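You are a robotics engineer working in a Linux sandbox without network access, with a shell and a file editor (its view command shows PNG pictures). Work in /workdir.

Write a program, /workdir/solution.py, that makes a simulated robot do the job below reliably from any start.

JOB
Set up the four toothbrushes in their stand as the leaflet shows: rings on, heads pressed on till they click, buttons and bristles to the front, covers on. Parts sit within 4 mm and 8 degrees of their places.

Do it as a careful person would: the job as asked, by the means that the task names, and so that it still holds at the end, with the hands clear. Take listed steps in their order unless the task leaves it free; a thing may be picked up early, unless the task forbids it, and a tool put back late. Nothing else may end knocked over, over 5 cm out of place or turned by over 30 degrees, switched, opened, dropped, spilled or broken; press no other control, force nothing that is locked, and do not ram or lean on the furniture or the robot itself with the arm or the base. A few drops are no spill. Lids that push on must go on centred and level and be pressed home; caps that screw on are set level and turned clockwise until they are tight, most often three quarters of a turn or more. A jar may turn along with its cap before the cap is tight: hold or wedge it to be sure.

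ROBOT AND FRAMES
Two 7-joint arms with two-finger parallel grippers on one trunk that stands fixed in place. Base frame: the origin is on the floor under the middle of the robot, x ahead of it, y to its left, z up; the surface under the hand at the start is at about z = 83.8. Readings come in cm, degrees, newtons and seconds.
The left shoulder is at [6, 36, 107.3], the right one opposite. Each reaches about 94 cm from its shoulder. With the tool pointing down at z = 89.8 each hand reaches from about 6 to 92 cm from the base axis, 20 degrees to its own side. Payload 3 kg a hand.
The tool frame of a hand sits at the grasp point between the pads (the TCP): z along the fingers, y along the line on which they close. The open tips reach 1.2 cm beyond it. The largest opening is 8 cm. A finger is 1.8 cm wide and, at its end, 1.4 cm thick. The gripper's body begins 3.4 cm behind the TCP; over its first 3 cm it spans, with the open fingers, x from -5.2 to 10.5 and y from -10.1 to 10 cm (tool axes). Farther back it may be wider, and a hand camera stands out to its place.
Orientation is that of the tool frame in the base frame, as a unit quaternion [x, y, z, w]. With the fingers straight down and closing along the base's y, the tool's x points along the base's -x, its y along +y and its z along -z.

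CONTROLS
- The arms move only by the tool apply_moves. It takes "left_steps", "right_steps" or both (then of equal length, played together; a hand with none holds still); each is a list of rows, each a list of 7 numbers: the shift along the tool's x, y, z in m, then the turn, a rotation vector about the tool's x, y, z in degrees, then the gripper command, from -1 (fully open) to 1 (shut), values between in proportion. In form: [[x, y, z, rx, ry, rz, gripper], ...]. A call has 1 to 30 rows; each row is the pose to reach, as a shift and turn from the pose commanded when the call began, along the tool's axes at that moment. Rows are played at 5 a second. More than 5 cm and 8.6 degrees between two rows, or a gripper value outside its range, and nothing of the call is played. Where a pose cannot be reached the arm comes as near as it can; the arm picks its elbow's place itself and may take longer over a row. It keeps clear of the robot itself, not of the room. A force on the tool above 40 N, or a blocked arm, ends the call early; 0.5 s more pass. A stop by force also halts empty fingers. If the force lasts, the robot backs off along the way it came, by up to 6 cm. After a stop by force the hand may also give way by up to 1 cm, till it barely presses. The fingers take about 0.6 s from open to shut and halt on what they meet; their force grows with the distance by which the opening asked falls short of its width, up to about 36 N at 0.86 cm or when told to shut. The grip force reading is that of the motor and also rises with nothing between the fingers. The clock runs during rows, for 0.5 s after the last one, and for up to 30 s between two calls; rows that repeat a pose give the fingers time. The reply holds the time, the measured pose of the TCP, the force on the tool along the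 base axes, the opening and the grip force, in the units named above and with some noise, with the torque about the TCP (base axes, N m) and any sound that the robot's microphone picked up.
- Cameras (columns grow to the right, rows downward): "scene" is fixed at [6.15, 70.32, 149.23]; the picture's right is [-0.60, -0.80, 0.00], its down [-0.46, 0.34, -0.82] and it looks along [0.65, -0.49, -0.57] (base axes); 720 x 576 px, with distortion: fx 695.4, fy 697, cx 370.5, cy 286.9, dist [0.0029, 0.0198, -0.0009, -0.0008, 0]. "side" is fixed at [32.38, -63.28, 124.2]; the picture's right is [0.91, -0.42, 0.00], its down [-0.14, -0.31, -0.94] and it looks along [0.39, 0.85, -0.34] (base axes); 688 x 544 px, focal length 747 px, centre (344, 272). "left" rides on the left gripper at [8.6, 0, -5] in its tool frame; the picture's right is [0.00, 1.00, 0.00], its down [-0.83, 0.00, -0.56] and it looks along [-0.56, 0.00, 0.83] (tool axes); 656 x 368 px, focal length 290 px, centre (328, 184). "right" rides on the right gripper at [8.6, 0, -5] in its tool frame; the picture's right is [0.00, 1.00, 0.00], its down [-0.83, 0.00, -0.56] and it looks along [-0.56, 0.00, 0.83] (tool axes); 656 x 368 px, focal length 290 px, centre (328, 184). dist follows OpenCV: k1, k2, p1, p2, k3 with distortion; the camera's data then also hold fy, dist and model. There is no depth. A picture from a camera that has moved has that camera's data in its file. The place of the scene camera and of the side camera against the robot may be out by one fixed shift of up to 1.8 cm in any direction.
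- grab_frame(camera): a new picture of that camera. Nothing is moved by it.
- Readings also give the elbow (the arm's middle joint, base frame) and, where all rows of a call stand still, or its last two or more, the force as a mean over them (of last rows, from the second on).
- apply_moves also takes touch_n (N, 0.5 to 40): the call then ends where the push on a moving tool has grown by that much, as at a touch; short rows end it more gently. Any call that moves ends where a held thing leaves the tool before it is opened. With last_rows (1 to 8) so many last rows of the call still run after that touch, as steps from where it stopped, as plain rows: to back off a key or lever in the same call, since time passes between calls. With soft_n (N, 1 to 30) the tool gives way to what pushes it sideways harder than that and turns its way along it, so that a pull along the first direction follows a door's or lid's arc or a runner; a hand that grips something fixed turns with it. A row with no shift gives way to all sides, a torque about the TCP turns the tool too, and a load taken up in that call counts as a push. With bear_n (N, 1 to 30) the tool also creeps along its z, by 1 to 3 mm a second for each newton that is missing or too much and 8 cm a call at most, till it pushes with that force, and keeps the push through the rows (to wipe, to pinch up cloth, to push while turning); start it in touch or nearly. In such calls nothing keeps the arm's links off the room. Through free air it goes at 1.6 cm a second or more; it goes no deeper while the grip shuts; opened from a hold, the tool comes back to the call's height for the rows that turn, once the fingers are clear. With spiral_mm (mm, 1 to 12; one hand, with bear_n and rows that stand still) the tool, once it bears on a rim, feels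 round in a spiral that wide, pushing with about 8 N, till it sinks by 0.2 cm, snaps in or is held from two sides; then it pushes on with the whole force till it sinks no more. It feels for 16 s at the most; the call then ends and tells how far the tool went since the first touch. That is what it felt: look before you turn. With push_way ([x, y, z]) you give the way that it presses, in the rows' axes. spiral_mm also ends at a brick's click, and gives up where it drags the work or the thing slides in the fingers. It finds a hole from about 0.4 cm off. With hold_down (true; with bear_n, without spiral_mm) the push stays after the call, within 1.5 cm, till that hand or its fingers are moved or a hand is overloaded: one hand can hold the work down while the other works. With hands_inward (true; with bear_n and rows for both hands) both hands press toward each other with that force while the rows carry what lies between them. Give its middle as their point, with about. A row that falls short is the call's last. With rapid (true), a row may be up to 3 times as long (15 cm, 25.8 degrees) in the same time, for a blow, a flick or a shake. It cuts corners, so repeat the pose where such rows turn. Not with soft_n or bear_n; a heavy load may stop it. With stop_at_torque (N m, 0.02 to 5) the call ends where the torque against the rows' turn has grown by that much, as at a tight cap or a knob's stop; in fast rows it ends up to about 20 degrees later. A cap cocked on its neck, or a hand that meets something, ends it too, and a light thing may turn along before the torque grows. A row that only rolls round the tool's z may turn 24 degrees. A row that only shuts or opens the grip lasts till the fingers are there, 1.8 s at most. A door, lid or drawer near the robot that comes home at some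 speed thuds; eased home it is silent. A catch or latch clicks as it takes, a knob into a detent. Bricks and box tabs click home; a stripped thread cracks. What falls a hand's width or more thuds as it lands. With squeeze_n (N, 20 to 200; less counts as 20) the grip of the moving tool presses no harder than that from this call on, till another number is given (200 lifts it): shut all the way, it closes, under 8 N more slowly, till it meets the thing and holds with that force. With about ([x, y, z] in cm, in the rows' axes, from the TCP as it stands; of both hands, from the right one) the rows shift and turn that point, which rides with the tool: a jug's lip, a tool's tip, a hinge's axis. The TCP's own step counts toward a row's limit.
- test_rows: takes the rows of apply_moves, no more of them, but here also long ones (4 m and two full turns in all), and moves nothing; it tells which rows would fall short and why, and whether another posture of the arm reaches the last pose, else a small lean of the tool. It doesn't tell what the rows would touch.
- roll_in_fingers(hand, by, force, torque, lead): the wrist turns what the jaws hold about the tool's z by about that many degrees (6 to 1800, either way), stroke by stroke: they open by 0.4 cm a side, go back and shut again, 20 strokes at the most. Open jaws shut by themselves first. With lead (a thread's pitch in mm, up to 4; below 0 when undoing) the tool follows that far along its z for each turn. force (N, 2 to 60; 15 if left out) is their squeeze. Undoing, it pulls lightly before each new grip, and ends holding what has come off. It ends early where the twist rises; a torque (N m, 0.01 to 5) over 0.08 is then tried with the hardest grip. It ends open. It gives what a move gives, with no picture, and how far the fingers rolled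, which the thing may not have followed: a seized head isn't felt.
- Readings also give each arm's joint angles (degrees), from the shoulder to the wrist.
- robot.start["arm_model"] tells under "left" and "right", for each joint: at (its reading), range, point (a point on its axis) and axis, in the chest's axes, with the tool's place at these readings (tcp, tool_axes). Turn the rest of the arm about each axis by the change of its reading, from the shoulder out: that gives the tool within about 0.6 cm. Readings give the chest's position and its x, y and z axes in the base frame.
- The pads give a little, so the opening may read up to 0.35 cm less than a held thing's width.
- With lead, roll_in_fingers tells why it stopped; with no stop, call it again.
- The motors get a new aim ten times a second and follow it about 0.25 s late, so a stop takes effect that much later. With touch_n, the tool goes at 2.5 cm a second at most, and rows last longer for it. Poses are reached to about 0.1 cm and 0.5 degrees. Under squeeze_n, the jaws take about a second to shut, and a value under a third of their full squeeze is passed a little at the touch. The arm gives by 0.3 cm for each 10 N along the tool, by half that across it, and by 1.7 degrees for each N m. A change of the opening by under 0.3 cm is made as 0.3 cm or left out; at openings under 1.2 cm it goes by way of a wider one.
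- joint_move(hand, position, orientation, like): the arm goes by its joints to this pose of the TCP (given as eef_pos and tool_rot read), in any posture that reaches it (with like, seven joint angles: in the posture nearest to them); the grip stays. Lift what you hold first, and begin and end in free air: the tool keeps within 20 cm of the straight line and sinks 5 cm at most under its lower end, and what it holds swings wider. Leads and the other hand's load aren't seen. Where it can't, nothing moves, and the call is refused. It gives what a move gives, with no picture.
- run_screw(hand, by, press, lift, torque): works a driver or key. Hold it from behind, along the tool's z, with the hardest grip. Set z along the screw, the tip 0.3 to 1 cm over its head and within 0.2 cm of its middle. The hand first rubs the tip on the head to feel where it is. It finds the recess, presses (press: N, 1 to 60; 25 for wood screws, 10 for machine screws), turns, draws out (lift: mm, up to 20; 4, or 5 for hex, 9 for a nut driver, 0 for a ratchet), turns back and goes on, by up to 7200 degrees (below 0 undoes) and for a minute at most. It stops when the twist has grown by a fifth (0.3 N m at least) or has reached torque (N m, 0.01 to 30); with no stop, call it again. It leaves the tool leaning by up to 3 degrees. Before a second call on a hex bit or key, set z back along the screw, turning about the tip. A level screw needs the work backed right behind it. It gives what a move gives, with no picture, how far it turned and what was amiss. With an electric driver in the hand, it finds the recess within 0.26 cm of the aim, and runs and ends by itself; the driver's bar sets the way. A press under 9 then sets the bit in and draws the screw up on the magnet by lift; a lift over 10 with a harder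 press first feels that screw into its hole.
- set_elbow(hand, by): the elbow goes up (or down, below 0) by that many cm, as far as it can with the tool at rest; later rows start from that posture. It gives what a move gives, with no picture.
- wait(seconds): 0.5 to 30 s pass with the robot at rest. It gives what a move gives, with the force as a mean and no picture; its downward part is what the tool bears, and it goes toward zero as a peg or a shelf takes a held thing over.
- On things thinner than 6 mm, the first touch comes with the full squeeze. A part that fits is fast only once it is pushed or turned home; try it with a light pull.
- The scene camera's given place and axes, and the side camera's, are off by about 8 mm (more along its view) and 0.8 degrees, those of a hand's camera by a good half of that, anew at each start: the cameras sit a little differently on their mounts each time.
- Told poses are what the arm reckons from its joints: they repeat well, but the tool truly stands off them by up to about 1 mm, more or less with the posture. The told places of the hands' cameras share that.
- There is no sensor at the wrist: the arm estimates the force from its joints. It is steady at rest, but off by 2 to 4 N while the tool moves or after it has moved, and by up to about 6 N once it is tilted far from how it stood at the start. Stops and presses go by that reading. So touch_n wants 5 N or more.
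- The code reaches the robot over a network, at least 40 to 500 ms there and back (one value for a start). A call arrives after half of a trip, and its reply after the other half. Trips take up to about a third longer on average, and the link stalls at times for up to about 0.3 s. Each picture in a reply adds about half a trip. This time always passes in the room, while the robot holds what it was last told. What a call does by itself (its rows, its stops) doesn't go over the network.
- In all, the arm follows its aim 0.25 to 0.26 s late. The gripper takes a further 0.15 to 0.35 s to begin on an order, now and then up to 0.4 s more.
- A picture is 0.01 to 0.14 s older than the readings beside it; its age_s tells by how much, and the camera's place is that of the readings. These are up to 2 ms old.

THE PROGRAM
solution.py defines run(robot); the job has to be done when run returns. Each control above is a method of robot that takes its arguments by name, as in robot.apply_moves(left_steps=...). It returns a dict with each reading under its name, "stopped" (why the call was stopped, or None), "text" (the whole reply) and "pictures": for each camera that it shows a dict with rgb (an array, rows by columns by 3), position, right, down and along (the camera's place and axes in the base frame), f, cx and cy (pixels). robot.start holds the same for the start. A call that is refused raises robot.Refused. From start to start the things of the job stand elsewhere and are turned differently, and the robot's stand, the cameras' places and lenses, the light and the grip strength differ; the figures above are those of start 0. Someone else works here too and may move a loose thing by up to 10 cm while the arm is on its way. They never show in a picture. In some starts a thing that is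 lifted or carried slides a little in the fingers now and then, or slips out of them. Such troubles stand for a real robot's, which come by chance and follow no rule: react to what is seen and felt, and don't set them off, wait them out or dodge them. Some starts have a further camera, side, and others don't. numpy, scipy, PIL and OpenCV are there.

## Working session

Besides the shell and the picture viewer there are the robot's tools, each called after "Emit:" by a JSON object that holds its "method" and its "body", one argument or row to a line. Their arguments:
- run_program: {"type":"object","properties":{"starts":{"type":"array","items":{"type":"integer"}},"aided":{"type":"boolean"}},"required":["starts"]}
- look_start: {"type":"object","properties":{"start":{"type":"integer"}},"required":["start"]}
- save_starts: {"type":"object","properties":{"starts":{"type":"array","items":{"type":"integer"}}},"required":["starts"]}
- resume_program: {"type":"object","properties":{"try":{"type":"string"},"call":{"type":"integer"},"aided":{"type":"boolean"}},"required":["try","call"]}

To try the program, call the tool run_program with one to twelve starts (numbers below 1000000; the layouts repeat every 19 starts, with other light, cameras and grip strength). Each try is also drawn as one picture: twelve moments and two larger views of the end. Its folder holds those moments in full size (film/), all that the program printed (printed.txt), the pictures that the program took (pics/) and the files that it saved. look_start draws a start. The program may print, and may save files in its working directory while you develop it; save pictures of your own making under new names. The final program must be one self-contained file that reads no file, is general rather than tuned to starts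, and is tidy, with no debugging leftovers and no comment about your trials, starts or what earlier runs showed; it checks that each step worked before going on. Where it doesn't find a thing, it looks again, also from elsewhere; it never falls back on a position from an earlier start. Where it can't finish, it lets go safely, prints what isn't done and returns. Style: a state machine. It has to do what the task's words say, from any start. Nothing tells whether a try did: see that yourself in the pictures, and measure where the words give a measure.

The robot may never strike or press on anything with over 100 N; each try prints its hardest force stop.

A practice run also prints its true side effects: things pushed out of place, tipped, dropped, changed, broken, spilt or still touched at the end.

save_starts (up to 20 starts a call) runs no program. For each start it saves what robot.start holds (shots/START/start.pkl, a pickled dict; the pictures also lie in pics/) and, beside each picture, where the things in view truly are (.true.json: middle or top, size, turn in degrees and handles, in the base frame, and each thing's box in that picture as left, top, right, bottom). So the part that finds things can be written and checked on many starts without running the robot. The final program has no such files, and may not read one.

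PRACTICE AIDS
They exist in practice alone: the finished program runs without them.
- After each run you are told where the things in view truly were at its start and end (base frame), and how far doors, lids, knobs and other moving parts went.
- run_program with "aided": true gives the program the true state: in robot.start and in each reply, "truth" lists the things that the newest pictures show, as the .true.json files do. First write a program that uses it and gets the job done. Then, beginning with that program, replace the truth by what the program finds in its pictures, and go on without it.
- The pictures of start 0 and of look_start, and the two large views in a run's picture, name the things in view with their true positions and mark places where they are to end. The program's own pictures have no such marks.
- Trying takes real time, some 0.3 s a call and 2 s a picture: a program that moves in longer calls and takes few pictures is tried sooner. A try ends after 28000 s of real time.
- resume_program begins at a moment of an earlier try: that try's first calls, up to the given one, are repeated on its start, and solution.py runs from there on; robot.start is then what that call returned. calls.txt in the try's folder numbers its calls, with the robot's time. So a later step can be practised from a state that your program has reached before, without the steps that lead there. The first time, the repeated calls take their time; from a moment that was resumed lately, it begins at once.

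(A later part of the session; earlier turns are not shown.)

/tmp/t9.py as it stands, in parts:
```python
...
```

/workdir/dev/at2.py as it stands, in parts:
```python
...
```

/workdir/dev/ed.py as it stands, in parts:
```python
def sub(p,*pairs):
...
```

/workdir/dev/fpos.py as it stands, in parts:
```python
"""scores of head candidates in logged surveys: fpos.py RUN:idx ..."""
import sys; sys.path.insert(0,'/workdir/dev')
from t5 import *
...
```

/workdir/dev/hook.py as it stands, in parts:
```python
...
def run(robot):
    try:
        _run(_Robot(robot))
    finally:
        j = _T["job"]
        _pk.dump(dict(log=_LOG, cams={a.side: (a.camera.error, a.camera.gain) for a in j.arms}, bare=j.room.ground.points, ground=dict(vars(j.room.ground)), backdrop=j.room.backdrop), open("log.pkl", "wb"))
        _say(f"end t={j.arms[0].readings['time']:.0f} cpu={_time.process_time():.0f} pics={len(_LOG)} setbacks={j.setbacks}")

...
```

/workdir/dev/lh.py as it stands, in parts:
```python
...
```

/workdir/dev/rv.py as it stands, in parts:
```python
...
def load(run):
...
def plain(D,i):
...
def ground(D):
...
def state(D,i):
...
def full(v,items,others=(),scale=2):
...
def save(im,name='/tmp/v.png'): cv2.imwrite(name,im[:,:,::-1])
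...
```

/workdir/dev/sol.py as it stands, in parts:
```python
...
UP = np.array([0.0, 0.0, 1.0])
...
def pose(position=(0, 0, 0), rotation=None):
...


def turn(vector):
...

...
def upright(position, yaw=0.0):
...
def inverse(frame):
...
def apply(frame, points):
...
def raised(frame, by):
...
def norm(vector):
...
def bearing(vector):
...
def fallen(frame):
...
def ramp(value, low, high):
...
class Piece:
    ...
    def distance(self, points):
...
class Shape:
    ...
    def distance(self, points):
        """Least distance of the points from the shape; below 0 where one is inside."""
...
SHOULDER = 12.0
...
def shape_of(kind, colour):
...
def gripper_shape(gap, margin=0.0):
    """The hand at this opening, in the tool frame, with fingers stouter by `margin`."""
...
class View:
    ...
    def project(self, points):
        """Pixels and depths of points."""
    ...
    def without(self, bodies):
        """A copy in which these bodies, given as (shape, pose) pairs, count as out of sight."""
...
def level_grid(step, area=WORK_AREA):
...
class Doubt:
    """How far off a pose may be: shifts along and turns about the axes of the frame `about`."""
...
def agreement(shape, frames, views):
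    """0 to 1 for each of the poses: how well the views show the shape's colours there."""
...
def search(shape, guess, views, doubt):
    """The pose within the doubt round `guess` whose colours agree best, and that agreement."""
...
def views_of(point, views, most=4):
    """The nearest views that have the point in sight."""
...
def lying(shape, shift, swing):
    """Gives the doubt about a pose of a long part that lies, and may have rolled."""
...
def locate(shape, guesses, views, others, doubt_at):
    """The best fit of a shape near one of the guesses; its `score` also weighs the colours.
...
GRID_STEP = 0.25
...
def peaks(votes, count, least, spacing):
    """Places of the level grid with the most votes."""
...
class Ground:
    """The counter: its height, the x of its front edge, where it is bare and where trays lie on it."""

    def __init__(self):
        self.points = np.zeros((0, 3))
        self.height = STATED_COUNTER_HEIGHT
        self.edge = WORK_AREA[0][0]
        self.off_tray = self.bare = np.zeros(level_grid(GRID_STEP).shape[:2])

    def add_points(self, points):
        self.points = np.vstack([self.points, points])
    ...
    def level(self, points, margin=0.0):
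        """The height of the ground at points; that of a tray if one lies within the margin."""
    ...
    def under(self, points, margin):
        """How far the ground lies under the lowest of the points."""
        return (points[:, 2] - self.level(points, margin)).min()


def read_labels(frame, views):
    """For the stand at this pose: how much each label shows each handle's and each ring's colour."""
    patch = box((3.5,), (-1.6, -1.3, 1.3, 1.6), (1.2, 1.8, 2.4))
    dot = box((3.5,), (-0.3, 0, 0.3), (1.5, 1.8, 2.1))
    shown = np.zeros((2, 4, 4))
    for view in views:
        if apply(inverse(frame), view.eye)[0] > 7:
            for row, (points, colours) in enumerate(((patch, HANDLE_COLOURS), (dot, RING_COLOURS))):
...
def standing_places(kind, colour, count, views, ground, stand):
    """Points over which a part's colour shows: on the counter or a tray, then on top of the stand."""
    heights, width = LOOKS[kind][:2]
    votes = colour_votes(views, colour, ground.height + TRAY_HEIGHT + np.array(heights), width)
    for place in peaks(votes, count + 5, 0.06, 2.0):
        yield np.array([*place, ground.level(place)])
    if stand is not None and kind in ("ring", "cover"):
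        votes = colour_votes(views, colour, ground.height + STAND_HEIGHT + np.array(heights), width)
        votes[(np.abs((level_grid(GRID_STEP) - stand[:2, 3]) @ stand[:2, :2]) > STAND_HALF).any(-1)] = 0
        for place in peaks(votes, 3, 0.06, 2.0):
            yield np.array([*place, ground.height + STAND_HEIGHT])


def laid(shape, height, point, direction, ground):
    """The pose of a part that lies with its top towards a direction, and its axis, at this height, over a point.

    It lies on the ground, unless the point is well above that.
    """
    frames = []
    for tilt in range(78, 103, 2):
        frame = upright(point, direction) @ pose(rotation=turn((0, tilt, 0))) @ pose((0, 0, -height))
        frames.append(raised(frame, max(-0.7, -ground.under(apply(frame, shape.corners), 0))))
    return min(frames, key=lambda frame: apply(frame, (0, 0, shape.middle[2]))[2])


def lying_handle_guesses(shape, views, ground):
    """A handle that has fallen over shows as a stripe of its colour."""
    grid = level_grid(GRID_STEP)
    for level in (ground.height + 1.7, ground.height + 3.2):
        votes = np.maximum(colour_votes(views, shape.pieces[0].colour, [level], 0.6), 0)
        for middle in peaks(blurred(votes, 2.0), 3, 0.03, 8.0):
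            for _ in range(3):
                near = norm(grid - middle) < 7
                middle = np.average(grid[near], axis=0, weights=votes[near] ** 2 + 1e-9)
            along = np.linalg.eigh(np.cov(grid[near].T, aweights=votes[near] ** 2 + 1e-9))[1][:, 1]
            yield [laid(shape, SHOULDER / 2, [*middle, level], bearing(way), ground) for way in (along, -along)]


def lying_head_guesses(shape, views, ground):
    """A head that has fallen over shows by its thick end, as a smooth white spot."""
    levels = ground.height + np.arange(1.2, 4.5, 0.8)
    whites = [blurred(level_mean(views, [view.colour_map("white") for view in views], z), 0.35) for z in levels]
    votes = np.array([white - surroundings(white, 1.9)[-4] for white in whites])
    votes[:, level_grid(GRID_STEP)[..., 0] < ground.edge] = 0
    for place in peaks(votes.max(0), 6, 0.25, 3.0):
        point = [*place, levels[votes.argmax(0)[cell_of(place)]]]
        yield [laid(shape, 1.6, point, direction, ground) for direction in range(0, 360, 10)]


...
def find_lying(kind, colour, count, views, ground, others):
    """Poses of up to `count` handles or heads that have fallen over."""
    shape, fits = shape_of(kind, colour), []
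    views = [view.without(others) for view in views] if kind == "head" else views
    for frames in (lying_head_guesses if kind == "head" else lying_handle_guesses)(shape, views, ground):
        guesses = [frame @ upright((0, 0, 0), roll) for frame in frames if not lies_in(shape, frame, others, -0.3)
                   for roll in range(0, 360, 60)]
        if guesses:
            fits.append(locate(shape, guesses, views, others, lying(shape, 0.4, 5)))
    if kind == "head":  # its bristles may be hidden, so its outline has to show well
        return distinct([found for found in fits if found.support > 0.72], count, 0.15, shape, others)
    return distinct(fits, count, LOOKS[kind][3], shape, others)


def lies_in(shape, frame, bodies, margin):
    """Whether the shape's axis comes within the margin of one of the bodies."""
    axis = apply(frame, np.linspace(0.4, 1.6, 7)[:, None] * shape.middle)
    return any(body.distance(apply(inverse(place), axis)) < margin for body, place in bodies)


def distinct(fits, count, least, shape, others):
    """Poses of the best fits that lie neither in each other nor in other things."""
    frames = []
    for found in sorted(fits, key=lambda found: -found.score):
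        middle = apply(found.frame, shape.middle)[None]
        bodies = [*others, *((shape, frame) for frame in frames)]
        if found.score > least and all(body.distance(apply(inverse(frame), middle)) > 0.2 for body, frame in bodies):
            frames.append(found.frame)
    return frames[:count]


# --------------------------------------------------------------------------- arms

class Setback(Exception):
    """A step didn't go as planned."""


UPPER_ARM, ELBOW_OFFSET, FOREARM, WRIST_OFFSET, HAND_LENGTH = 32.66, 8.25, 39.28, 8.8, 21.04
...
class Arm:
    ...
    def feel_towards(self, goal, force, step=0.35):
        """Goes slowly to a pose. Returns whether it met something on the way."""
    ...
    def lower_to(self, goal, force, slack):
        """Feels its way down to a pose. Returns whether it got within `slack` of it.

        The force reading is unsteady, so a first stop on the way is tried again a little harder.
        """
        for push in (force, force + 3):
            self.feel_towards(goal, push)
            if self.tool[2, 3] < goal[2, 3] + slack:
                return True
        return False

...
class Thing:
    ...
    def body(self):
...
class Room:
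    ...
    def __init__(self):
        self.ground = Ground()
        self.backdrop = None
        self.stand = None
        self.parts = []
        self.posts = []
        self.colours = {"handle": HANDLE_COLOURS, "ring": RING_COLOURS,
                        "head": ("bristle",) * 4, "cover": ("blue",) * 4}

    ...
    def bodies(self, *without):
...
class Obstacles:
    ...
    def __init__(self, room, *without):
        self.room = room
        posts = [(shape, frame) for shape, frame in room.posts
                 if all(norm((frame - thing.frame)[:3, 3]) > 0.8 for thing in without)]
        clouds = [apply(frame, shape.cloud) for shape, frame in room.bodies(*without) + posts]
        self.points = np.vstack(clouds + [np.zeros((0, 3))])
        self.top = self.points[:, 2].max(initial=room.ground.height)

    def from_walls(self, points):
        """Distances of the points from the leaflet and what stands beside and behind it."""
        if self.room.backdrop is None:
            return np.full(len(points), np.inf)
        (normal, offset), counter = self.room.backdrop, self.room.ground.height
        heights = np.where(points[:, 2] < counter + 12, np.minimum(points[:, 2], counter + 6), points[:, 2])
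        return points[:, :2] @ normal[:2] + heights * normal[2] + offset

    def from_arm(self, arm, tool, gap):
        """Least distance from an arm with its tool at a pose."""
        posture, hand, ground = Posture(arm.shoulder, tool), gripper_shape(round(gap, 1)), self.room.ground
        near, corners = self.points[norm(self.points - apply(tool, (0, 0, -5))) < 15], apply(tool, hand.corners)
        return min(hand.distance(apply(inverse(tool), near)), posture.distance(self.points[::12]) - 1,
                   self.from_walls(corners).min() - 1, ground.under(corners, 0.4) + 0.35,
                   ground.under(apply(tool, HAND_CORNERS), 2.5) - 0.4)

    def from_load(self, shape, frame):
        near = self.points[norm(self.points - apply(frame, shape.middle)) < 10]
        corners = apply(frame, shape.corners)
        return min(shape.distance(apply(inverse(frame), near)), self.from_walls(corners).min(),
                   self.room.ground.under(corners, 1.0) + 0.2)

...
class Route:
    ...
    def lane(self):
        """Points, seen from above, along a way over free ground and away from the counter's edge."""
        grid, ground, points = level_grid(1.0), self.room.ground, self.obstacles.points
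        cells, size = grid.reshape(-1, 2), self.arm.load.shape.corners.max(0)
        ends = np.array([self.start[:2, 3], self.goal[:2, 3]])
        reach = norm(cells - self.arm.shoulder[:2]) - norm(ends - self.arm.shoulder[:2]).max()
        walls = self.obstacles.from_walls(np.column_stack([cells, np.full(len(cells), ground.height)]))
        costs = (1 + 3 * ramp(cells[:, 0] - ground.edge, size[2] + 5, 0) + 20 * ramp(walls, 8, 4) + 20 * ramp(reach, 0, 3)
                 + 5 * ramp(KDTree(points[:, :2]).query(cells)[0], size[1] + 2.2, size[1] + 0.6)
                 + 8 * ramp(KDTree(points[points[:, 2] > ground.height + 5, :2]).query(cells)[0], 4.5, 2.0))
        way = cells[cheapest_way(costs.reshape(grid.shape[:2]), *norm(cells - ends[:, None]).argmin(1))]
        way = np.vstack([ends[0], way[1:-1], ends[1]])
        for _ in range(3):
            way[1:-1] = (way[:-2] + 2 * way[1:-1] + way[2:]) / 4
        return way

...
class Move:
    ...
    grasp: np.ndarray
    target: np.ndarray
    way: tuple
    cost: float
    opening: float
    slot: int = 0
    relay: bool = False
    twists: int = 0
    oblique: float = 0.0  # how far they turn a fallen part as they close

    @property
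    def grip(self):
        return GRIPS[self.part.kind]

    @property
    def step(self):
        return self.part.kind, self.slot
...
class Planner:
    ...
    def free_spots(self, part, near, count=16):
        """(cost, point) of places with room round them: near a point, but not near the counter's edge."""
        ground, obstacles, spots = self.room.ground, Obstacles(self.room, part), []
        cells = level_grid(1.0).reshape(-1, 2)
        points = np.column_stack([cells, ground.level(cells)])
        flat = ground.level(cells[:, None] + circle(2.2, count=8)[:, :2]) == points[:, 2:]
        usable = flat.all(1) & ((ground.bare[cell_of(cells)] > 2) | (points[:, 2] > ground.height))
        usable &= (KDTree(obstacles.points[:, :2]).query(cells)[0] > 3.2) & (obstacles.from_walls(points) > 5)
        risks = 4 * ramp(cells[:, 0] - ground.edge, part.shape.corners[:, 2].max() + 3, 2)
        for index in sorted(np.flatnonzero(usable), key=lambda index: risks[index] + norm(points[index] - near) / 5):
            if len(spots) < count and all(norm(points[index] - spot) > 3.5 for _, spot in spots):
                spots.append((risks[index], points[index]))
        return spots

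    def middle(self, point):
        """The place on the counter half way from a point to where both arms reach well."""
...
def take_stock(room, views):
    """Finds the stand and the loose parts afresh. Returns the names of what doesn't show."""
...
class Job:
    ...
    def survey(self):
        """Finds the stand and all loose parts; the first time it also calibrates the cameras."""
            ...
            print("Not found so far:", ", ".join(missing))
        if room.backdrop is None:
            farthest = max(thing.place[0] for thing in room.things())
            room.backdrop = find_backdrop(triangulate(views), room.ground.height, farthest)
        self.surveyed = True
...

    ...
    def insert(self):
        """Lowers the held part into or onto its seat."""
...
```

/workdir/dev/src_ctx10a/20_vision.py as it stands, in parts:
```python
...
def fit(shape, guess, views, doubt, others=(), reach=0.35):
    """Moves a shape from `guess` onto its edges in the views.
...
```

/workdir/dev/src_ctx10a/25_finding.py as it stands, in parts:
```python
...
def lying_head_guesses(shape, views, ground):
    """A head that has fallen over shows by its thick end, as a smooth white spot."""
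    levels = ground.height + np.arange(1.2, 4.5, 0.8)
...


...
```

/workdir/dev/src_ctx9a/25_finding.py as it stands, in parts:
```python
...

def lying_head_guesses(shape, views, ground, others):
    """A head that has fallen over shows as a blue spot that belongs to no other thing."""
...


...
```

View /tmp/v.png

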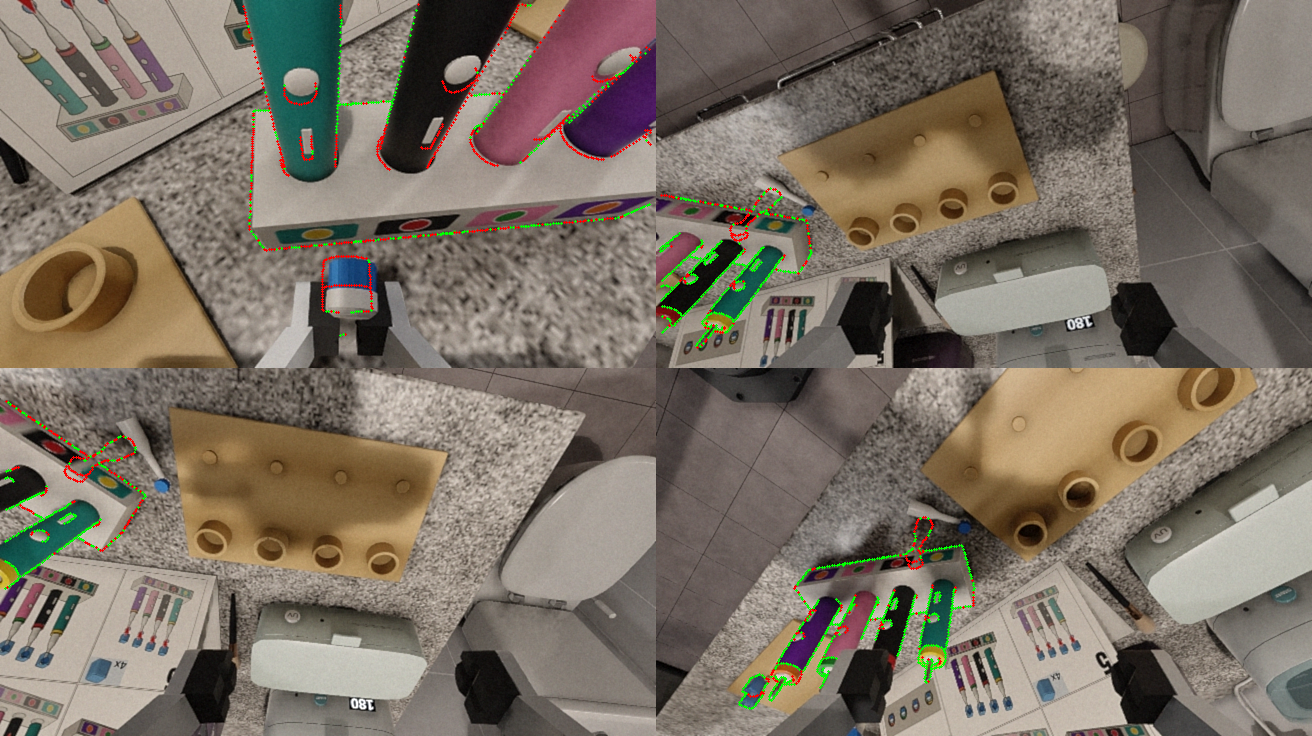

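```bash
cd /workdir && export OMP_NUM_THREADS=1 && cat > /tmp/e1.py <<'E'
import sys; sys.path.insert(0,'/workdir/dev')
from ed import sub
sub('src/25_finding.py',
('''    """The counter: its height, the x of its front edge, where it is bare and where trays lie on it."""
''','''    """The counter: its height, the x of its front edge, the leaflet's plane, and maps of what lies on it."""
'''),
('''        self.off_tray = self.bare = np.zeros(level_grid(GRID_STEP).shape[:2])
''','''        self.backdrop = None
        self.off_tray = self.bare = np.zeros(level_grid(GRID_STEP).shape[:2])
'''),
('''        return (points[:, 2] - self.level(points, margin)).min()
''','''        return (points[:, 2] - self.level(points, margin)).min()

    def from_walls(self, points):
        """Distances from the leaflet and what stands beside and behind it. Points without a z lie on the counter."""
        if self.backdrop is None:
            return np.full(points.shape[:-1], np.inf)
        (normal, offset), heights = self.backdrop, points[..., 2] if points.shape[-1] == 3 else self.height
        heights = np.where(heights < self.height + 12, np.minimum(heights, self.height + 6), heights)
        return points[..., :2] @ normal[:2] + heights * normal[2] + offset
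'''),
('''    for place in peaks(votes, count + 5, 0.06, 2.0):
''','''    votes[ground.from_walls(level_grid(GRID_STEP)) < -2] = 0
    for place in peaks(votes, count + 5, 0.06, 2.0):
'''),
('''def laid(shape, height, point, direction, ground):
    """The pose of a part that lies with its top towards a direction, and its axis, at this height, over a point.

    It lies on the ground, unless the point is well above that.
    """
    frames = []
    for tilt in range(78, 103, 2):
        frame = upright(point, direction) @ pose(rotation=turn((0, tilt, 0))) @ pose((0, 0, -height))
        frames.append(raised(frame, max(-0.7, -ground.under(apply(frame, shape.corners), 0))))
    return min(frames, key=lambda frame: apply(frame, (0, 0, shape.middle[2]))[2])


def lying_handle_guesses(shape, views, ground):''','''def lies_in(shape, frame, bodies, margin):
    """Whether the shape's axis comes within the margin of one of the bodies."""
    axis = apply(frame, np.linspace(0.4, 1.6, 7)[:, None] * shape.middle * UP)
    return any(body.distance(apply(inverse(place), axis)) < margin for body, place in bodies)


def laid(shape, height, point, direction, ground, others):
    """Poses of a part that lies with its top towards a direction, and its axis, at this height, over a point.

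    It lies on the ground, unless the point is well above that, and leans on what is in its way.
    """
    frames = []
    for tilt in (*range(50, 78, 4), *range(78, 103, 2)):
        frame = upright(point, direction) @ pose(rotation=turn((0, tilt, 0))) @ pose((0, 0, -height))
        frames.append(raised(frame, max(-0.7, -ground.under(apply(frame, shape.corners), 0))))
    frames.sort(key=lambda frame: apply(frame, shape.middle * UP)[2])
    near = [(body, place) for body, place in others if norm((apply(place, body.middle) - point)[:2]) < 18]
    if lies_in(shape, frames[0], near, -0.3):
        frames = [frame for frame in frames if not lies_in(shape, frame, near, 0.25)]
    return [frame @ upright((0, 0, 0), roll) for frame in frames[:1] for roll in range(0, 360, 60)]


def lying_handle_guesses(shape, views, ground, others):'''),
('''            yield [laid(shape, SHOULDER / 2, [*middle, level], bearing(way), ground) for way in (along, -along)]
''','''            yield [frame for way in (along, -along)
                   for frame in laid(shape, SHOULDER / 2, [*middle, level], bearing(way), ground, others)]
'''),
('''def lying_head_guesses(shape, views, ground):''','''def lying_head_guesses(shape, views, ground, others):'''),
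('''    levels = ground.height + np.arange(1.2, 4.5, 0.8)
''','''    grid, levels = level_grid(GRID_STEP), ground.height + np.arange(1.2, 4.5, 0.8)
'''),
('''    votes[:, level_grid(GRID_STEP)[..., 0] < ground.edge] = 0
''','''    votes[:, (grid[..., 0] < ground.edge) | (ground.from_walls(grid) < -2)] = 0
'''),
('''        yield [laid(shape, 1.6, point, direction, ground) for direction in range(0, 360, 10)]
''','''        yield [frame for direction in range(0, 360, 10) for frame in laid(shape, 1.6, point, direction, ground, others)]
'''),
('''    shape, fits = shape_of(kind, colour), []
    views = [view.without(others) for view in views] if kind == "head" else views
    for frames in (lying_head_guesses if kind == "head" else lying_handle_guesses)(shape, views, ground):
        guesses = [frame @ upright((0, 0, 0), roll) for frame in frames if not lies_in(shape, frame, others, -0.3)
                   for roll in range(0, 360, 60)]
        if guesses:
            fits.append(locate(shape, guesses, views, others, lying(shape, 0.4, 5)))
''','''    shape, guess = shape_of(kind, colour), lying_head_guesses if kind == "head" else lying_handle_guesses
    views = [view.without(others) for view in views] if kind == "head" else views
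    fits = [locate(shape, guesses, views, others, lying(shape, 0.4, 5))
            for guesses in guess(shape, views, ground, others) if guesses]
'''),
('''def lies_in(shape, frame, bodies, margin):
    """Whether the shape's axis comes within the margin of one of the bodies."""
    axis = apply(frame, np.linspace(0.4, 1.6, 7)[:, None] * shape.middle)
    return any(body.distance(apply(inverse(place), axis)) < margin for body, place in bodies)


def distinct''','''def distinct'''),
)
sub('src/40_room.py',
('''        self.backdrop = None
        self.stand''','''        self.stand'''),
('''    def from_walls(self, points):
        """Distances of the points from the leaflet and what stands beside and behind it."""
        if self.room.backdrop is None:
            return np.full(len(points), np.inf)
        (normal, offset), counter = self.room.backdrop, self.room.ground.height
        heights = np.where(points[:, 2] < counter + 12, np.minimum(points[:, 2], counter + 6), points[:, 2])
        return points[:, :2] @ normal[:2] + heights * normal[2] + offset

''',''),
('''        self.room = room
        posts = [''','''        self.ground = room.ground
        posts = ['''),
('''gripper_shape(round(gap, 1)), self.room.ground''','''gripper_shape(round(gap, 1)), self.ground'''),
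('''self.from_walls(corners).min() - 1, ground''','''ground.from_walls(corners).min() - 1, ground'''),
('''self.from_walls(corners).min(),
                   self.room.ground.under''','''self.ground.from_walls(corners).min(),
                   self.ground.under'''),
('''        walls = self.obstacles.from_walls(np.column_stack([cells, np.full(len(cells), ground.height)]))
        costs = (1 + 3 * ramp(cells[:, 0] - ground.edge, size[2] + 5, 0) + 20 * ramp(walls, 8, 4) + 20 * ramp(reach, 0, 3)
''','''        costs = (1 + 3 * ramp(cells[:, 0] - ground.edge, size[2] + 5, 0)
                 + 20 * ramp(ground.from_walls(cells), 8, 4) + 20 * ramp(reach, 0, 3)
'''),
('''        usable &= (KDTree(obstacles.points[:, :2]).query(cells)[0] > 3.2) & (obstacles.from_walls(points) > 5)
        risks = 4 * ramp(cells[:, 0] - ground.edge, part.shape.corners[:, 2].max() + 3, 2)
''','''        room, height = KDTree(obstacles.points[:, :2]).query(cells)[0], part.shape.corners[:, 2].max()
        usable &= (room > 3.2) & (ground.from_walls(points) > 5)
        risks = 4 * ramp(cells[:, 0] - ground.edge, height + 3, 2) + 1.5 * ramp(room, 8, 3.2)
'''),
('''    oblique: float = 0.0  # how far they turn a fallen part as they close''','''    oblique: float = 0.0  # how far the fingers turn a fallen part as they close'''),
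)
sub('src/50_job.py',
('''        if room.backdrop is None:''','''        if room.ground.backdrop is None:'''),
('''            room.backdrop = find_backdrop''','''            room.ground.backdrop = find_backdrop'''))
sub('src/30_arm.py',
('''so a first stop on the way is tried again a little harder.''','''so a first stop on the way is tried again, slower and a little harder.'''),
('''        for push in (force, force + 3):
            self.feel_towards(goal, push)''','''        for push, step in ((force, 0.35), (force + 3, 0.15)):
            self.feel_towards(goal, push, step)'''))
E
python3 /tmp/e1.py && grep -n "backdrop\|from_walls" dev/*.py | grep -v "^dev/sol.py\|fallback" | cut -c1-170
```

```text
dev/fp.py:8:        R=Room(); st=pickle.load(open(f,'rb')); vars(R.ground).update(st['g']); R.backdrop=st['b']; R.posts=[(post_shape(a,b),fr) for a,b,fr in st['posts']]
dev/fp.py:14:        pickle.dump(dict(g=vars(R.ground),b=R.backdrop,t=[(t.kind,t.colour,t.frame,t.slot) for t in R.things()],posts=[(float(s.corners[:,:2].max().round(3))
dev/fpos.py:12:    print(spec,'missing',take_stock(R,[plain(D,i) for i in range(i0,i0+12)]),'backdrop',R.backdrop)
dev/fpos.py:14:    O=Obstacles(R); print('    walls',[(p.place.round(1),O.from_walls(p.place[None]).round(1)) for p in R.loose('head')],flush=True)
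dev/hook.py:57:    _CP[_T["calls"]] = dict(time=job.arms[0].readings["time"], snap=_snapshot(job), ground=dict(vars(r.ground)), backdrop=r.backdrop, colours=r.colours,
dev/hook.py:65:    r.backdrop, r.colours = c["backdrop"], c["colours"]; vars(r.ground).update(c["ground"])
dev/hook.py:111:        _pk.dump(dict(log=_LOG, cams={a.side: (a.camera.error, a.camera.gain) for a in j.arms}, bare=j.room.ground.points, ground=dict(vars(j.room.ground)
dev/rv.py:25:    l=D['log'][i]; R=Room(); R.ground=ground(D); R.backdrop=D['backdrop']
dev/t6.py:12:            cases.append((run.split('/')[-1],i,l,D['cams'],D['backdrop'],t[0]['yaw']-90 if t else None))
dev/t8.py:8:    cv2.line(im,px((R.ground.edge,70)),px((R.ground.edge,-60)),(0,0,0)); n,o=R.backdrop
dev/t9.py:18:        if p.shape.distance(apply(inverse(f),near))<0.02 or O.from_walls(c).min()<0 or G.under(c,0)<-.05 or R.stand.shape.distance(apply(inverse(R.stand.fram
dev/t9.py:36:                    pickle.dump(dict(g=vars(R.ground),b=R.backdrop,t=[(t.kind,t.colour,t.frame,t.slot) for t in R.things()],posts=[(float(s.corners[:,:2].max
dev/wy.py:5:    run,i0=spec.split(':'); R=Room(); st=pickle.load(open(f'/tmp/room_{run}_{i0}.pkl','rb')); vars(R.ground).update(st['g']); R.backdrop=st['b']; R.posts=[(po
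dev/wy.py:14:    return dict(piece=k,hand=round(d[k],2),pt=near[hand.pieces[k].distance(loc).argmin()].round(1),arm=round(posture.distance(self.points[::12]) - 1,1),wall=
```

```bash
cd /workdir && export OMP_NUM_THREADS=1 && sed -i 's/R\.backdrop/R.ground.backdrop/g; s/O\.from_walls/R.ground.from_walls/g; s/self\.from_walls/self.ground.from_walls/g' dev/fp.py dev/fpos.py dev/rv.py dev/t8.py dev/t9.py dev/wy.py && sed -i 's/backdrop=r\.backdrop/backdrop=r.ground.backdrop/; s/r\.backdrop, r\.colours = /r.ground.backdrop, r.colours = /; s/backdrop=j\.room\.backdrop/backdrop=j.room.ground.backdrop/' dev/hook.py && python3 dev/build.py && (python3 dev/fpos.py 031_start41:65 031_start41:82 > /tmp/a.txt 2>&1 &  (python3 dev/fpos.py 031_start38:108; NEW=1 python3 dev/fp.py 031_start38:122 031_start41:82) > /tmp/b.txt 2>&1; wait); cat /tmp/a.txt /tmp/b.txt
```

```text
031_start41:65 missing ['head'] backdrop (array([-0.878,  0.015,  0.479]), np.float64(30.294625655708526))
    standing [ 72.7 -28.3  88.2]0.63/0.91/0.88/1.00 [74.8 -8.7 88.2]0.55/0.82/0.75/0.99 [63.8 -5.8 88.2]0.10/0.20/0.19/0.22 [83.3  1.8 87.4]0.09/0.21/0.21/0.19 [ 64.6 -11.4  88.2]0.08/0.16/0.15/0.17
    walls [(array([ 72. , -28.3,  91.1]), array([9.7])), (array([74.1, -8.6, 91.1]), array([8.1]))]
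031_start41:82 missing ['head'] backdrop (array([-0.878,  0.015,  0.479]), np.float64(30.294625655708526))
    standing [83.3  1.9 87.4]0.10/0.22/0.22/0.24 [ 64.6 -11.4  88.2]0.08/0.16/0.16/0.17 [ 63.4 -15.5  88.2]0.08/0.15/0.15/0.15 [ 64.  -21.1  88.2]0.06/0.16/0.20/0.08 [ 62.2 -26.5  88.2]0.00/0.00/0.00/0.00
    lying [62.2  8.2 84.6]0.50/0.86/0.82/0.96
    walls [(array([65. ,  9.1, 85.1]), array([14.2]))]
031_start38:108 missing ['head'] backdrop (array([-0.857,  0.008,  0.516]), np.float64(25.726514303757245))
    standing [83.6  3.6 87.4]0.11/0.23/0.26/0.16 [ 64.5 -19.3  88.2]0.09/0.19/0.21/0.16 [64.6  1.2 88.2]0.08/0.16/0.12/0.26 [63.9 -3.9 88.2]0.07/0.15/0.11/0.26 [ 62.9 -11.4  88.2]0.07/0.15/0.14/0.16
    lying [66.4 33.5 84.5]0.52/0.94/0.94/0.97
    walls [(array([69.1, 34.7, 85. ]), array([10.6]))]
missing []
031_start38:122 head at [76.6 11.  84.6] stand frame [-12.8   4.    0.8] [ 0.42 -0.91 -0.01] -> NONE grasps 0 cpu3
031_start38:122 head at [63.1 32.1 84.7] stand frame [10.1 -6.1  0.9] [-0.54 -0.84 -0.07] -> ('shift', ('head', 'left', 45, -25), np.float64(6.0)) grasps 0 cpu13
missing ['head']
031_start41:82 head at [58.8  7.  84.7] stand frame [12.7  7.3  0.9] [-0.87 -0.49 -0.05] -> ('shift', ('head', 'left', 180, 0), np.float64(0.3)) grasps 0 cpu18
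```

```bash
cd /workdir && export OMP_NUM_THREADS=1 && cat > dev/lean.py <<'E'
"""lying head candidates: lean.py RUN:idx"""
import sys; sys.path.insert(0,'/workdir/dev')
from t5 import *
import copy
_l=sol.locate; out=[]
def spy(shape,guesses,views,others,doubt):
    f=_l(shape,guesses,views,others,doubt)
    if shape is shape_of('head','bristle') and fallen(guesses[0]):
        print('  n',len(guesses),'at',apply(guesses[0],(0,0,1.6)).round(1),'->',f.frame[:3,3].round(1),f.frame[:3,2].round(2),f"{f.score:.2f}/{f.support:.2f}/{f.count}"); out.append((f,views))
    return f
sol.locate=spy
for spec in sys.argv[1:]:
    run,i0=spec.split(':'); i0=int(i0); D=load(run); R,a,v=state(D,i0); R.ground=copy.copy(R.ground); t0=time.process_time()
    print(spec,'missing',take_stock(R,[plain(D,i) for i in range(i0,i0+12)]),time.process_time()-t0)
E
(python3 dev/lean.py 031_start41:82 > /tmp/a.txt 2>&1 &  python3 dev/lean.py 031_start38:108 > /tmp/b.txt 2>&1; wait); cat /tmp/a.txt /tmp/b.txt; python3 dev/at2.py 031_start41:82:93:68:-7.7:86.5 031_start38:108:119:77:14.6:84.6
```

```text
  n 216 at [69.8 -7.5 86.7] -> [72.  -8.  87.2] [-0.99  0.12  0.06] 0.26/0.43/374
  n 216 at [60.2  7.5 84.7] -> [58.8  7.  84.7] [ 0.95  0.32 -0.05] 0.50/0.86/248
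  n 216 at [82.2 13.2 84.7] -> [81.7 11.2 85.2] [ 0.37  0.93 -0.02] 0.36/0.57/99
  n 216 at [81.   9.8 85.1] -> [81.   9.3 85.7] [ 0.02  0.98 -0.18] 0.33/0.68/112
  n 216 at [80.2 25.8 86.7] -> [78.8 23.6 87.6] [ 0.65  0.71 -0.26] 0.16/0.38/202
  n 216 at [83.  28.2 87.5] -> [81.7 30.3 87.9] [ 0.68 -0.67 -0.3 ] 0.15/0.35/207
031_start41:82 missing ['head'] 41.989147793
  n 216 at [64.5 32.8 84.7] -> [63.1 32.1 84.8] [ 0.91  0.4  -0.06] 0.52/0.94/308
  n 216 at [80.  84.2 84.7] -> [79.4 83.1 84.7] [0.5  0.85 0.15] 0.18/0.39/137
  n 216 at [ 82.  -49.2  87.5] -> [ 81.4 -47.9  88.4] [ 0.39 -0.87 -0.3 ] 0.18/0.46/161
  n 216 at [80.  19.  85.9] -> [80.1 18.1 86.8] [ 0.39  0.85 -0.36] 0.24/0.52/214
  n 216 at [ 82.2 -52.5  87.5] -> [ 82.  -54.5  87.9] [ 0.45  0.86 -0.26] 0.20/0.53/170
  n 216 at [80.  36.2 86.7] -> [78.6 34.4 88.1] [ 0.69  0.61 -0.39] 0.21/0.50/213
031_start38:108 missing ['head'] 36.95613842
```

View /tmp/v.png

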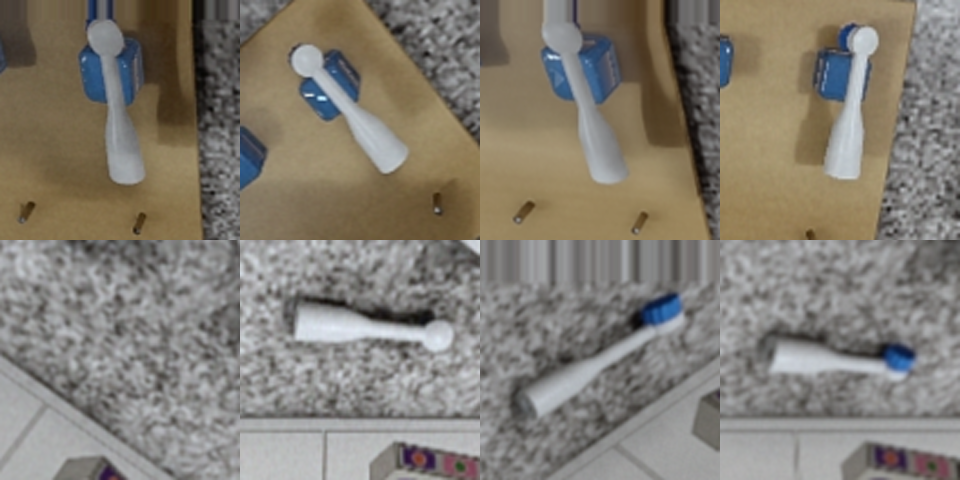

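```bash
cd /workdir && export OMP_NUM_THREADS=1 && cat > /tmp/d1.py <<'E'
import sys; sys.path.insert(0,'/workdir/dev')
from t5 import *
import copy
D=load('031_start41'); R,a,v=state(D,82); R.parts=[p for p in R.parts if p.kind!='head' or p.slot is not None]
V=[plain(D,i) for i in range(82,94)]; O=R.bodies(); W=[x.without(O) for x in V]; sh=shape_of('head','bristle')
g=next(lying_head_guesses(sh,W,R.ground,O)); vs=views_of(apply(g[0],sh.core),W); print(len(vs),[x.eye.round() for x in vs])
A=agreement(sh,np.array(g),vs)
for i in np.argsort(-A)[:14]:
    fr,ag=search(sh,g[i],vs,lying(sh,0.4,5)(g[i])); d=lying(sh,0.4,5)(fr)
    f=fit(sh,fr,vs,Doubt(d.about,np.minimum(d.sizes[:3],.3),np.minimum(d.sizes[3:],10)),O)
    print(round(A[i],2),g[i][:3,3].round(1),g[i][:3,2].round(2),'|',round(ag,2),fr[:3,3].round(1),fr[:3,2].round(2),'|',f.frame[:3,3].round(1),f.frame[:3,2].round(2),f.frame[:3,0].round(1),round(f.support,2))
print([ (x[:3,3].round(1),x[:3,2].round(2),round(y,2)) for x,y in zip(g[102:126:6],A[102:126:6])])
E
python3 /tmp/d1.py
```

```text
4 [array([ 56.,   2., 113.]), array([ 60.,   2., 115.]), array([ 60., -14., 118.]), array([ 56.,   8., 112.])]
0.53 [71.3 -7.5 86.3] [-0.96  0.    0.28] | 0.71 [71.3 -7.8 86.1] [-0.98 -0.01  0.18] | [70.9 -8.1 86.3] [-0.97  0.14  0.2 ] [-0.2  0.2 -1. ] 0.35
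0.51 [71.3 -7.5 86.3] [-0.96  0.    0.28] | 0.63 [71.2 -7.5 86.3] [-0.98  0.02  0.22] | [70.7 -7.5 86.4] [-0.96  0.07  0.29] [0.3 0.  1. ] 0.38
0.47 [71.3 -7.5 86.3] [-0.96  0.    0.28] | 0.61 [71.9 -7.8 86.6] [-0.97  0.09  0.22] | [72.  -7.9 87.2] [-0.99  0.11  0.06] [-0.1 -0.9  0.4] 0.42
0.47 [71.3 -7.2 86.4] [-0.96 -0.17  0.21] | 0.7 [71.2 -6.8 86.3] [-0.96 -0.24  0.11] | [71.5 -7.  86.4] [-0.98 -0.18  0.01] [-0.2  0.9 -0.4] 0.3
0.45 [71.3 -7.5 86.3] [-0.96  0.    0.28] | 0.59 [72.  -7.4 86.1] [-0.96 -0.04  0.27] | [71.7 -7.5 86.1] [-0.96  0.04  0.27] [-0.2  0.6 -0.8] 0.37
0.44 [71.3 -7.8 86.3] [-0.95  0.17  0.28] | 0.61 [71.9 -8.  86.6] [-0.97  0.14  0.2 ] | [72.  -8.  87.2] [-0.99  0.12  0.06] [-0.1 -0.9  0.4] 0.43
0.42 [71.3 -7.8 86.3] [-0.95  0.17  0.28] | 0.65 [71.3 -8.2 86.3] [-0.97  0.14  0.2 ] | [70.8 -8.1 86.4] [-0.94  0.19  0.27] [-0.3 -0.7 -0.6] 0.46
0.42 [71.3 -7.8 86.3] [-0.95  0.17  0.28] | 0.62 [71.7 -7.8 86.1] [-0.96  0.06  0.26] | [71.3 -7.6 86.4] [-0.96  0.06  0.27] [0.3 0.  1. ] 0.33
0.42 [71.3 -7.5 86.3] [-0.96  0.    0.28] | 0.58 [71.8 -7.9 85.9] [-0.97  0.03  0.25] | [71.6 -7.9 86.8] [-0.98  0.12  0.16] [0.2 0.3 0.9] 0.28
0.38 [71.3 -7.2 86.4] [-0.96 -0.17  0.21] | 0.62 [71.2 -7.2 86.6] [-0.98 -0.02  0.17] | [70.7 -7.5 86.3] [-0.95  0.06  0.3 ] [0.3 0.  1. ] 0.37
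0.36 [71.3 -7.5 86.3] [-0.96  0.    0.28] | 0.64 [71.3 -8.3 86.5] [-0.97  0.17  0.18] | [70.7 -8.1 86.6] [-0.95  0.19  0.25] [-0.3 -0.6 -0.7] 0.49
0.34 [71.3 -7.2 86.4] [-0.96 -0.17  0.21] | 0.58 [72.  -7.6 86.8] [-1.   -0.01  0.09] | [71.7 -7.9 87.4] [-0.99  0.12  0.05] [0.1 0.6 0.8] 0.35
0.33 [71.3 -7.8 86.3] [-0.95  0.17  0.28] | 0.58 [71.4 -7.6 85.6] [-0.94 -0.    0.35] | [71.4 -7.5 86.2] [-0.96  0.05  0.26] [-0.2  0.7 -0.7] 0.38
0.33 [71.3 -7.8 86.3] [-0.95  0.17  0.28] | 0.59 [72.  -7.9 86.2] [-0.96  0.08  0.28] | [71.8 -8.  86.8] [-0.98  0.14  0.14] [ 0.   0.8 -0.6] 0.37
[(array([71.3, -7.8, 86.3]), array([-0.95,  0.17,  0.28]), np.float64(0.33)), (array([71.3, -7.5, 86.3]), array([-0.96,  0.  ,  0.28]), np.float64(0.53)), (array([71.3, -7.2, 86.4]), array([-0.96, -0.17,  0.21]), np.float64(0.25)), (array([71.2, -7. , 87. ]), array([-0.93, -0.34, -0.17]), np.float64(0.23))]
```

```bash
cd /workdir && export OMP_NUM_THREADS=1 && cat > /tmp/e2.py <<'E'
import sys; sys.path.insert(0,'/workdir/dev')
from ed import sub
sub('src/25_finding.py',
('''    """A head that has fallen over shows by its thick end, as a smooth white spot."""''','''    """A head that has fallen over shows by its thick end, a smooth white spot that most likely rests on the ground."""'''),
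('''    votes[:, (grid[..., 0] < ground.edge)''','''    votes *= 1 - 0.12 * np.abs(levels[:, None, None] - ground.level(grid) - 1.2)
    votes[:, (grid[..., 0] < ground.edge)'''))
E
python3 /tmp/e2.py; python3 dev/build.py; (python3 dev/lean.py 031_start41:82 031_start41:94 031_start41:109 > /tmp/a.txt 2>&1 &  python3 dev/lh.py 029_start43 029_start48 026_start0 > /tmp/b.txt 2>&1; wait); grep -v "0\.[0-5]./[0-9]*$" /tmp/a.txt; cat /tmp/b.txt
```

```text
  n 216 at [60.2  7.5 84.7] -> [58.8  7.  84.7] [ 0.95  0.32 -0.05] 0.50/0.86/248
  n 216 at [81.5 10.  84.7] -> [81.8  9.3 85. ] [-0.1   0.99 -0.09] 0.33/0.70/114
031_start41:82 missing ['head'] 44.505203344
  n 216 at [60.   7.5 84.7] -> [58.8  6.9 84.8] [ 0.94  0.33 -0.08] 0.53/0.89/341
  n 216 at [82.2 25.2 84.7] -> [82.4 27.9 85.1] [-0.1 -1.  -0. ] 0.27/0.63/147
031_start41:94 missing ['head'] 45.279974459
  n 216 at [64.5  3.8 85.5] -> [65.3  5.  84.9] [-0.5  -0.86 -0.06] 0.53/0.85/213
031_start41:109 missing ['head', 'cover'] 44.645353666000005
029_start43 138 true {'[73.3 15.7 85.1]84'}
       [73.5 15.6 85.2]0.61/0.97
       missing [] cpu46
029_start43 173 true {'[73.3 15.7 85.1]84'}
       [73.5 15.6 85.2]0.61/0.97
       missing [] cpu47
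029_start48 82 true {'[76.  25.  87.8]84'}
       [76.1 24.8 88.1]0.52/0.82
       missing [] cpu48
029_start48 113 true {'[76.  25.  87.8]84'}
       [76.3 24.8 87.7]0.43/0.74
       missing [] cpu49
026_start0 143 true {'[69.5 10.3 84.6]91'}
       [69.4 10.1 85. ]0.68/0.95
       missing [] cpu57
026_start0 172 true {'[69.5 10.1 84.6]91'}
       [69.5 10.  84.9]0.57/0.79
       missing ['head'] cpu55
```

```bash
cd /workdir && export OMP_NUM_THREADS=1 && grep "\-[78]\.[0-9] 8" /tmp/a.txt; sed -i 's/(grid\[..., 0\] < ground.edge) | (ground.from_walls(grid) < -2)/(grid[..., 0] < ground.edge) | (ground.from_walls(grid) < 1)/' src/25_finding.py; python3 dev/build.py; python3 /tmp/d1.py | cut -c1-170
```

```text
  n 216 at [69.8 -7.5 86.7] -> [72.  -8.  87.2] [-0.99  0.12  0.06] 0.26/0.43/374
  n 216 at [69.5 -7.8 86.7] -> [71.7 -7.9 87.4] [-0.99  0.11  0.03] 0.26/0.44/343
  n 216 at [69.8 -7.5 86.7] -> [71.9 -7.8 87.7] [-0.99  0.09 -0.07] 0.34/0.45/362
  n 216 at [66.8 -7.2 86.7] -> [64.7 -6.3 88. ] [ 0.91 -0.3  -0.29] 0.17/0.40/347
4 [array([ 56.,   2., 113.]), array([ 60., -14., 118.]), array([ 61.,  30., 118.]), array([ 60., -26., 115.])]
0.55 [58.7  7.2 84.7] [0.98 0.17 0.03] | 0.64 [58.7  7.  84.3] [0.96 0.26 0.06] | [58.8  7.  84.7] [ 0.95  0.32 -0.05] [0.  0.1 1. ] 0.86
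0.54 [58.7  7.  84.7] [0.94 0.34 0.03] | 0.59 [58.8  6.9 84.5] [0.94 0.34 0.04] | [58.8  7.  84.8] [ 0.94  0.33 -0.05] [ 0.1 -0.   1. ] 0.85
0.5 [58.7  7.2 84.7] [0.98 0.17 0.03] | 0.59 [58.7  7.4 84.7] [0.98 0.15 0.11] | [58.7  7.2 84.3] [0.96 0.19 0.19] [-0.1  0.8 -0.5] 0.58
0.42 [58.7  7.  84.7] [0.94 0.34 0.03] | 0.57 [58.7  6.8 84.5] [0.93 0.35 0.07] | [58.8  7.  84.8] [ 0.94  0.34 -0.05] [ 0.1 -0.   1. ] 0.85
0.41 [58.7  7.2 84.7] [0.98 0.17 0.03] | 0.64 [58.7  7.  84.7] [ 0.96  0.26 -0.02] | [58.8  7.  84.8] [ 0.94  0.32 -0.06] [0.  0.1 1. ] 0.84
0.4 [58.9  6.7 84.7] [0.87 0.5  0.03] | 0.56 [59.2  6.2 84. ] [0.82 0.52 0.25] | [59.1  6.4 84.1] [0.84 0.49 0.21] [ 0.5 -0.6 -0.6] 0.56
0.39 [58.9  6.7 84.7] [0.87 0.5  0.03] | 0.55 [58.9  6.6 84.8] [ 0.9   0.43 -0.  ] | [58.8  6.8 84.9] [ 0.93  0.37 -0.07] [ 0.2 -0.2  1. ] 0.83
0.34 [58.7  7.  84.7] [0.94 0.34 0.03] | 0.64 [58.9  6.9 84.5] [0.96 0.28 0.03] | [58.8  7.  84.7] [ 0.96  0.27 -0.  ] [-0.2  0.6  0.8] 0.69
0.25 [58.9  6.7 84.7] [0.87 0.5  0.03] | 0.61 [59.   6.3 85. ] [ 0.91  0.4  -0.09] | [58.9  6.7 85.2] [ 0.94  0.34 -0.11] [0.  0.3 1. ] 0.71
0.24 [58.7  7.5 84.7] [1.   0.   0.03] | 0.59 [58.6  8.  84.4] [0.99 0.06 0.15] | [58.7  7.7 84. ] [0.97 0.11 0.21] [ 0.   0.9 -0.5] 0.49
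0.23 [58.7  7.5 84.7] [1.   0.   0.03] | 0.56 [58.6  7.7 84.6] [1.  0.1 0. ] | [58.7  7.3 84.4] [0.98 0.19 0.07] [-0.2  0.9  0.4] 0.63
0.22 [58.7  7.2 84.7] [0.98 0.17 0.03] | 0.52 [59.   7.2 85.2] [0.98 0.2  0.02] | [58.7  7.2 85.3] [0.99 0.17 0.03] [-0.1  0.9 -0.5] 0.59
0.22 [58.7  7.2 84.7] [0.98 0.17 0.03] | 0.55 [58.8  7.2 84.5] [0.95 0.29 0.06] | [58.8  7.  84.8] [ 0.94  0.34 -0.05] [ 0.1 -0.   1. ] 0.85
0.22 [58.7  7.  84.7] [0.94 0.34 0.03] | 0.54 [59.   6.4 84.8] [0.86 0.52 0.05] | [59.   6.6 84.5] [0.88 0.47 0.11] [ 0.5 -0.8 -0.3] 0.64
[(array([61.8,  7.2, 84.7]), array([-0.98,  0.17,  0.03]), np.float64(0.19)), (array([61.8,  7.5, 84.7]), array([-1.  ,  0.  ,  0.03]), np.float64(0.21)), (array([61.8,  
```

```bash
cd /workdir && export OMP_NUM_THREADS=1 && cat > /tmp/d2.py <<'E'
import sys; sys.path.insert(0,'/workdir/dev')
from t5 import *
D=load('031_start41'); R,a,v=state(D,82); R.parts=[p for p in R.parts if p.kind!='head' or p.slot is not None]
V=[plain(D,i) for i in range(82,106)]; O=R.bodies(); sh=shape_of('head','bristle')
vs=views_of(np.array([68,-7.7,86.5]),V,6); rng=np.random.default_rng(0); res=[]
for k in range(40):
    g=upright((rng.uniform(69.5,71.5),rng.uniform(-8.4,-7.6),rng.uniform(85.2,87)),rng.uniform(168,180))@pose(rotation=turn((0,rng.uniform(62,80),0)))@upright((0,0,0),rng.uniform(-40,40))
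    f=fit(sh,g,vs,lying(sh,0.4,6)(g),O,reach=0.6); f=fit(sh,f.frame,vs,lying(sh,0.4,6)(f.frame),O); res.append(f)
res.sort(key=lambda f:-f.support)
for f in res[:5]: print(f.frame[:3,3].round(1),f.frame[:3,2].round(2),f.frame[:3,0].round(1),round(f.support,2))
ims=[]
for x in vs:
    im=full(x,[(sh,res[0].frame)],O,4); c=x.project(apply(res[0].frame,(0,0,3.6)))[0]*4
    ims.append(cv2.getRectSubPix(im,(400,400),tuple(map(float,c))))
save(np.vstack([np.hstack(ims[:3]),np.hstack(ims[3:6])]))
E
python3 /tmp/d2.py | cut -c1-170
```

```text
[70.4 -7.7 87.5] [-0.99  0.11 -0.  ] [-0.  -0.4 -0.9] 0.87
[70.4 -7.7 87.5] [-0.99  0.11 -0.01] [-0.  -0.4 -0.9] 0.86
[70.4 -7.7 87.5] [-0.99  0.11 -0.  ] [-0.  -0.4 -0.9] 0.86
[70.4 -7.7 87.5] [-0.99  0.11 -0.  ] [-0.  -0.4 -0.9] 0.86
[70.4 -7.7 87.5] [-0.99  0.11 -0.  ] [-0.  -0.4 -0.9] 0.86
```

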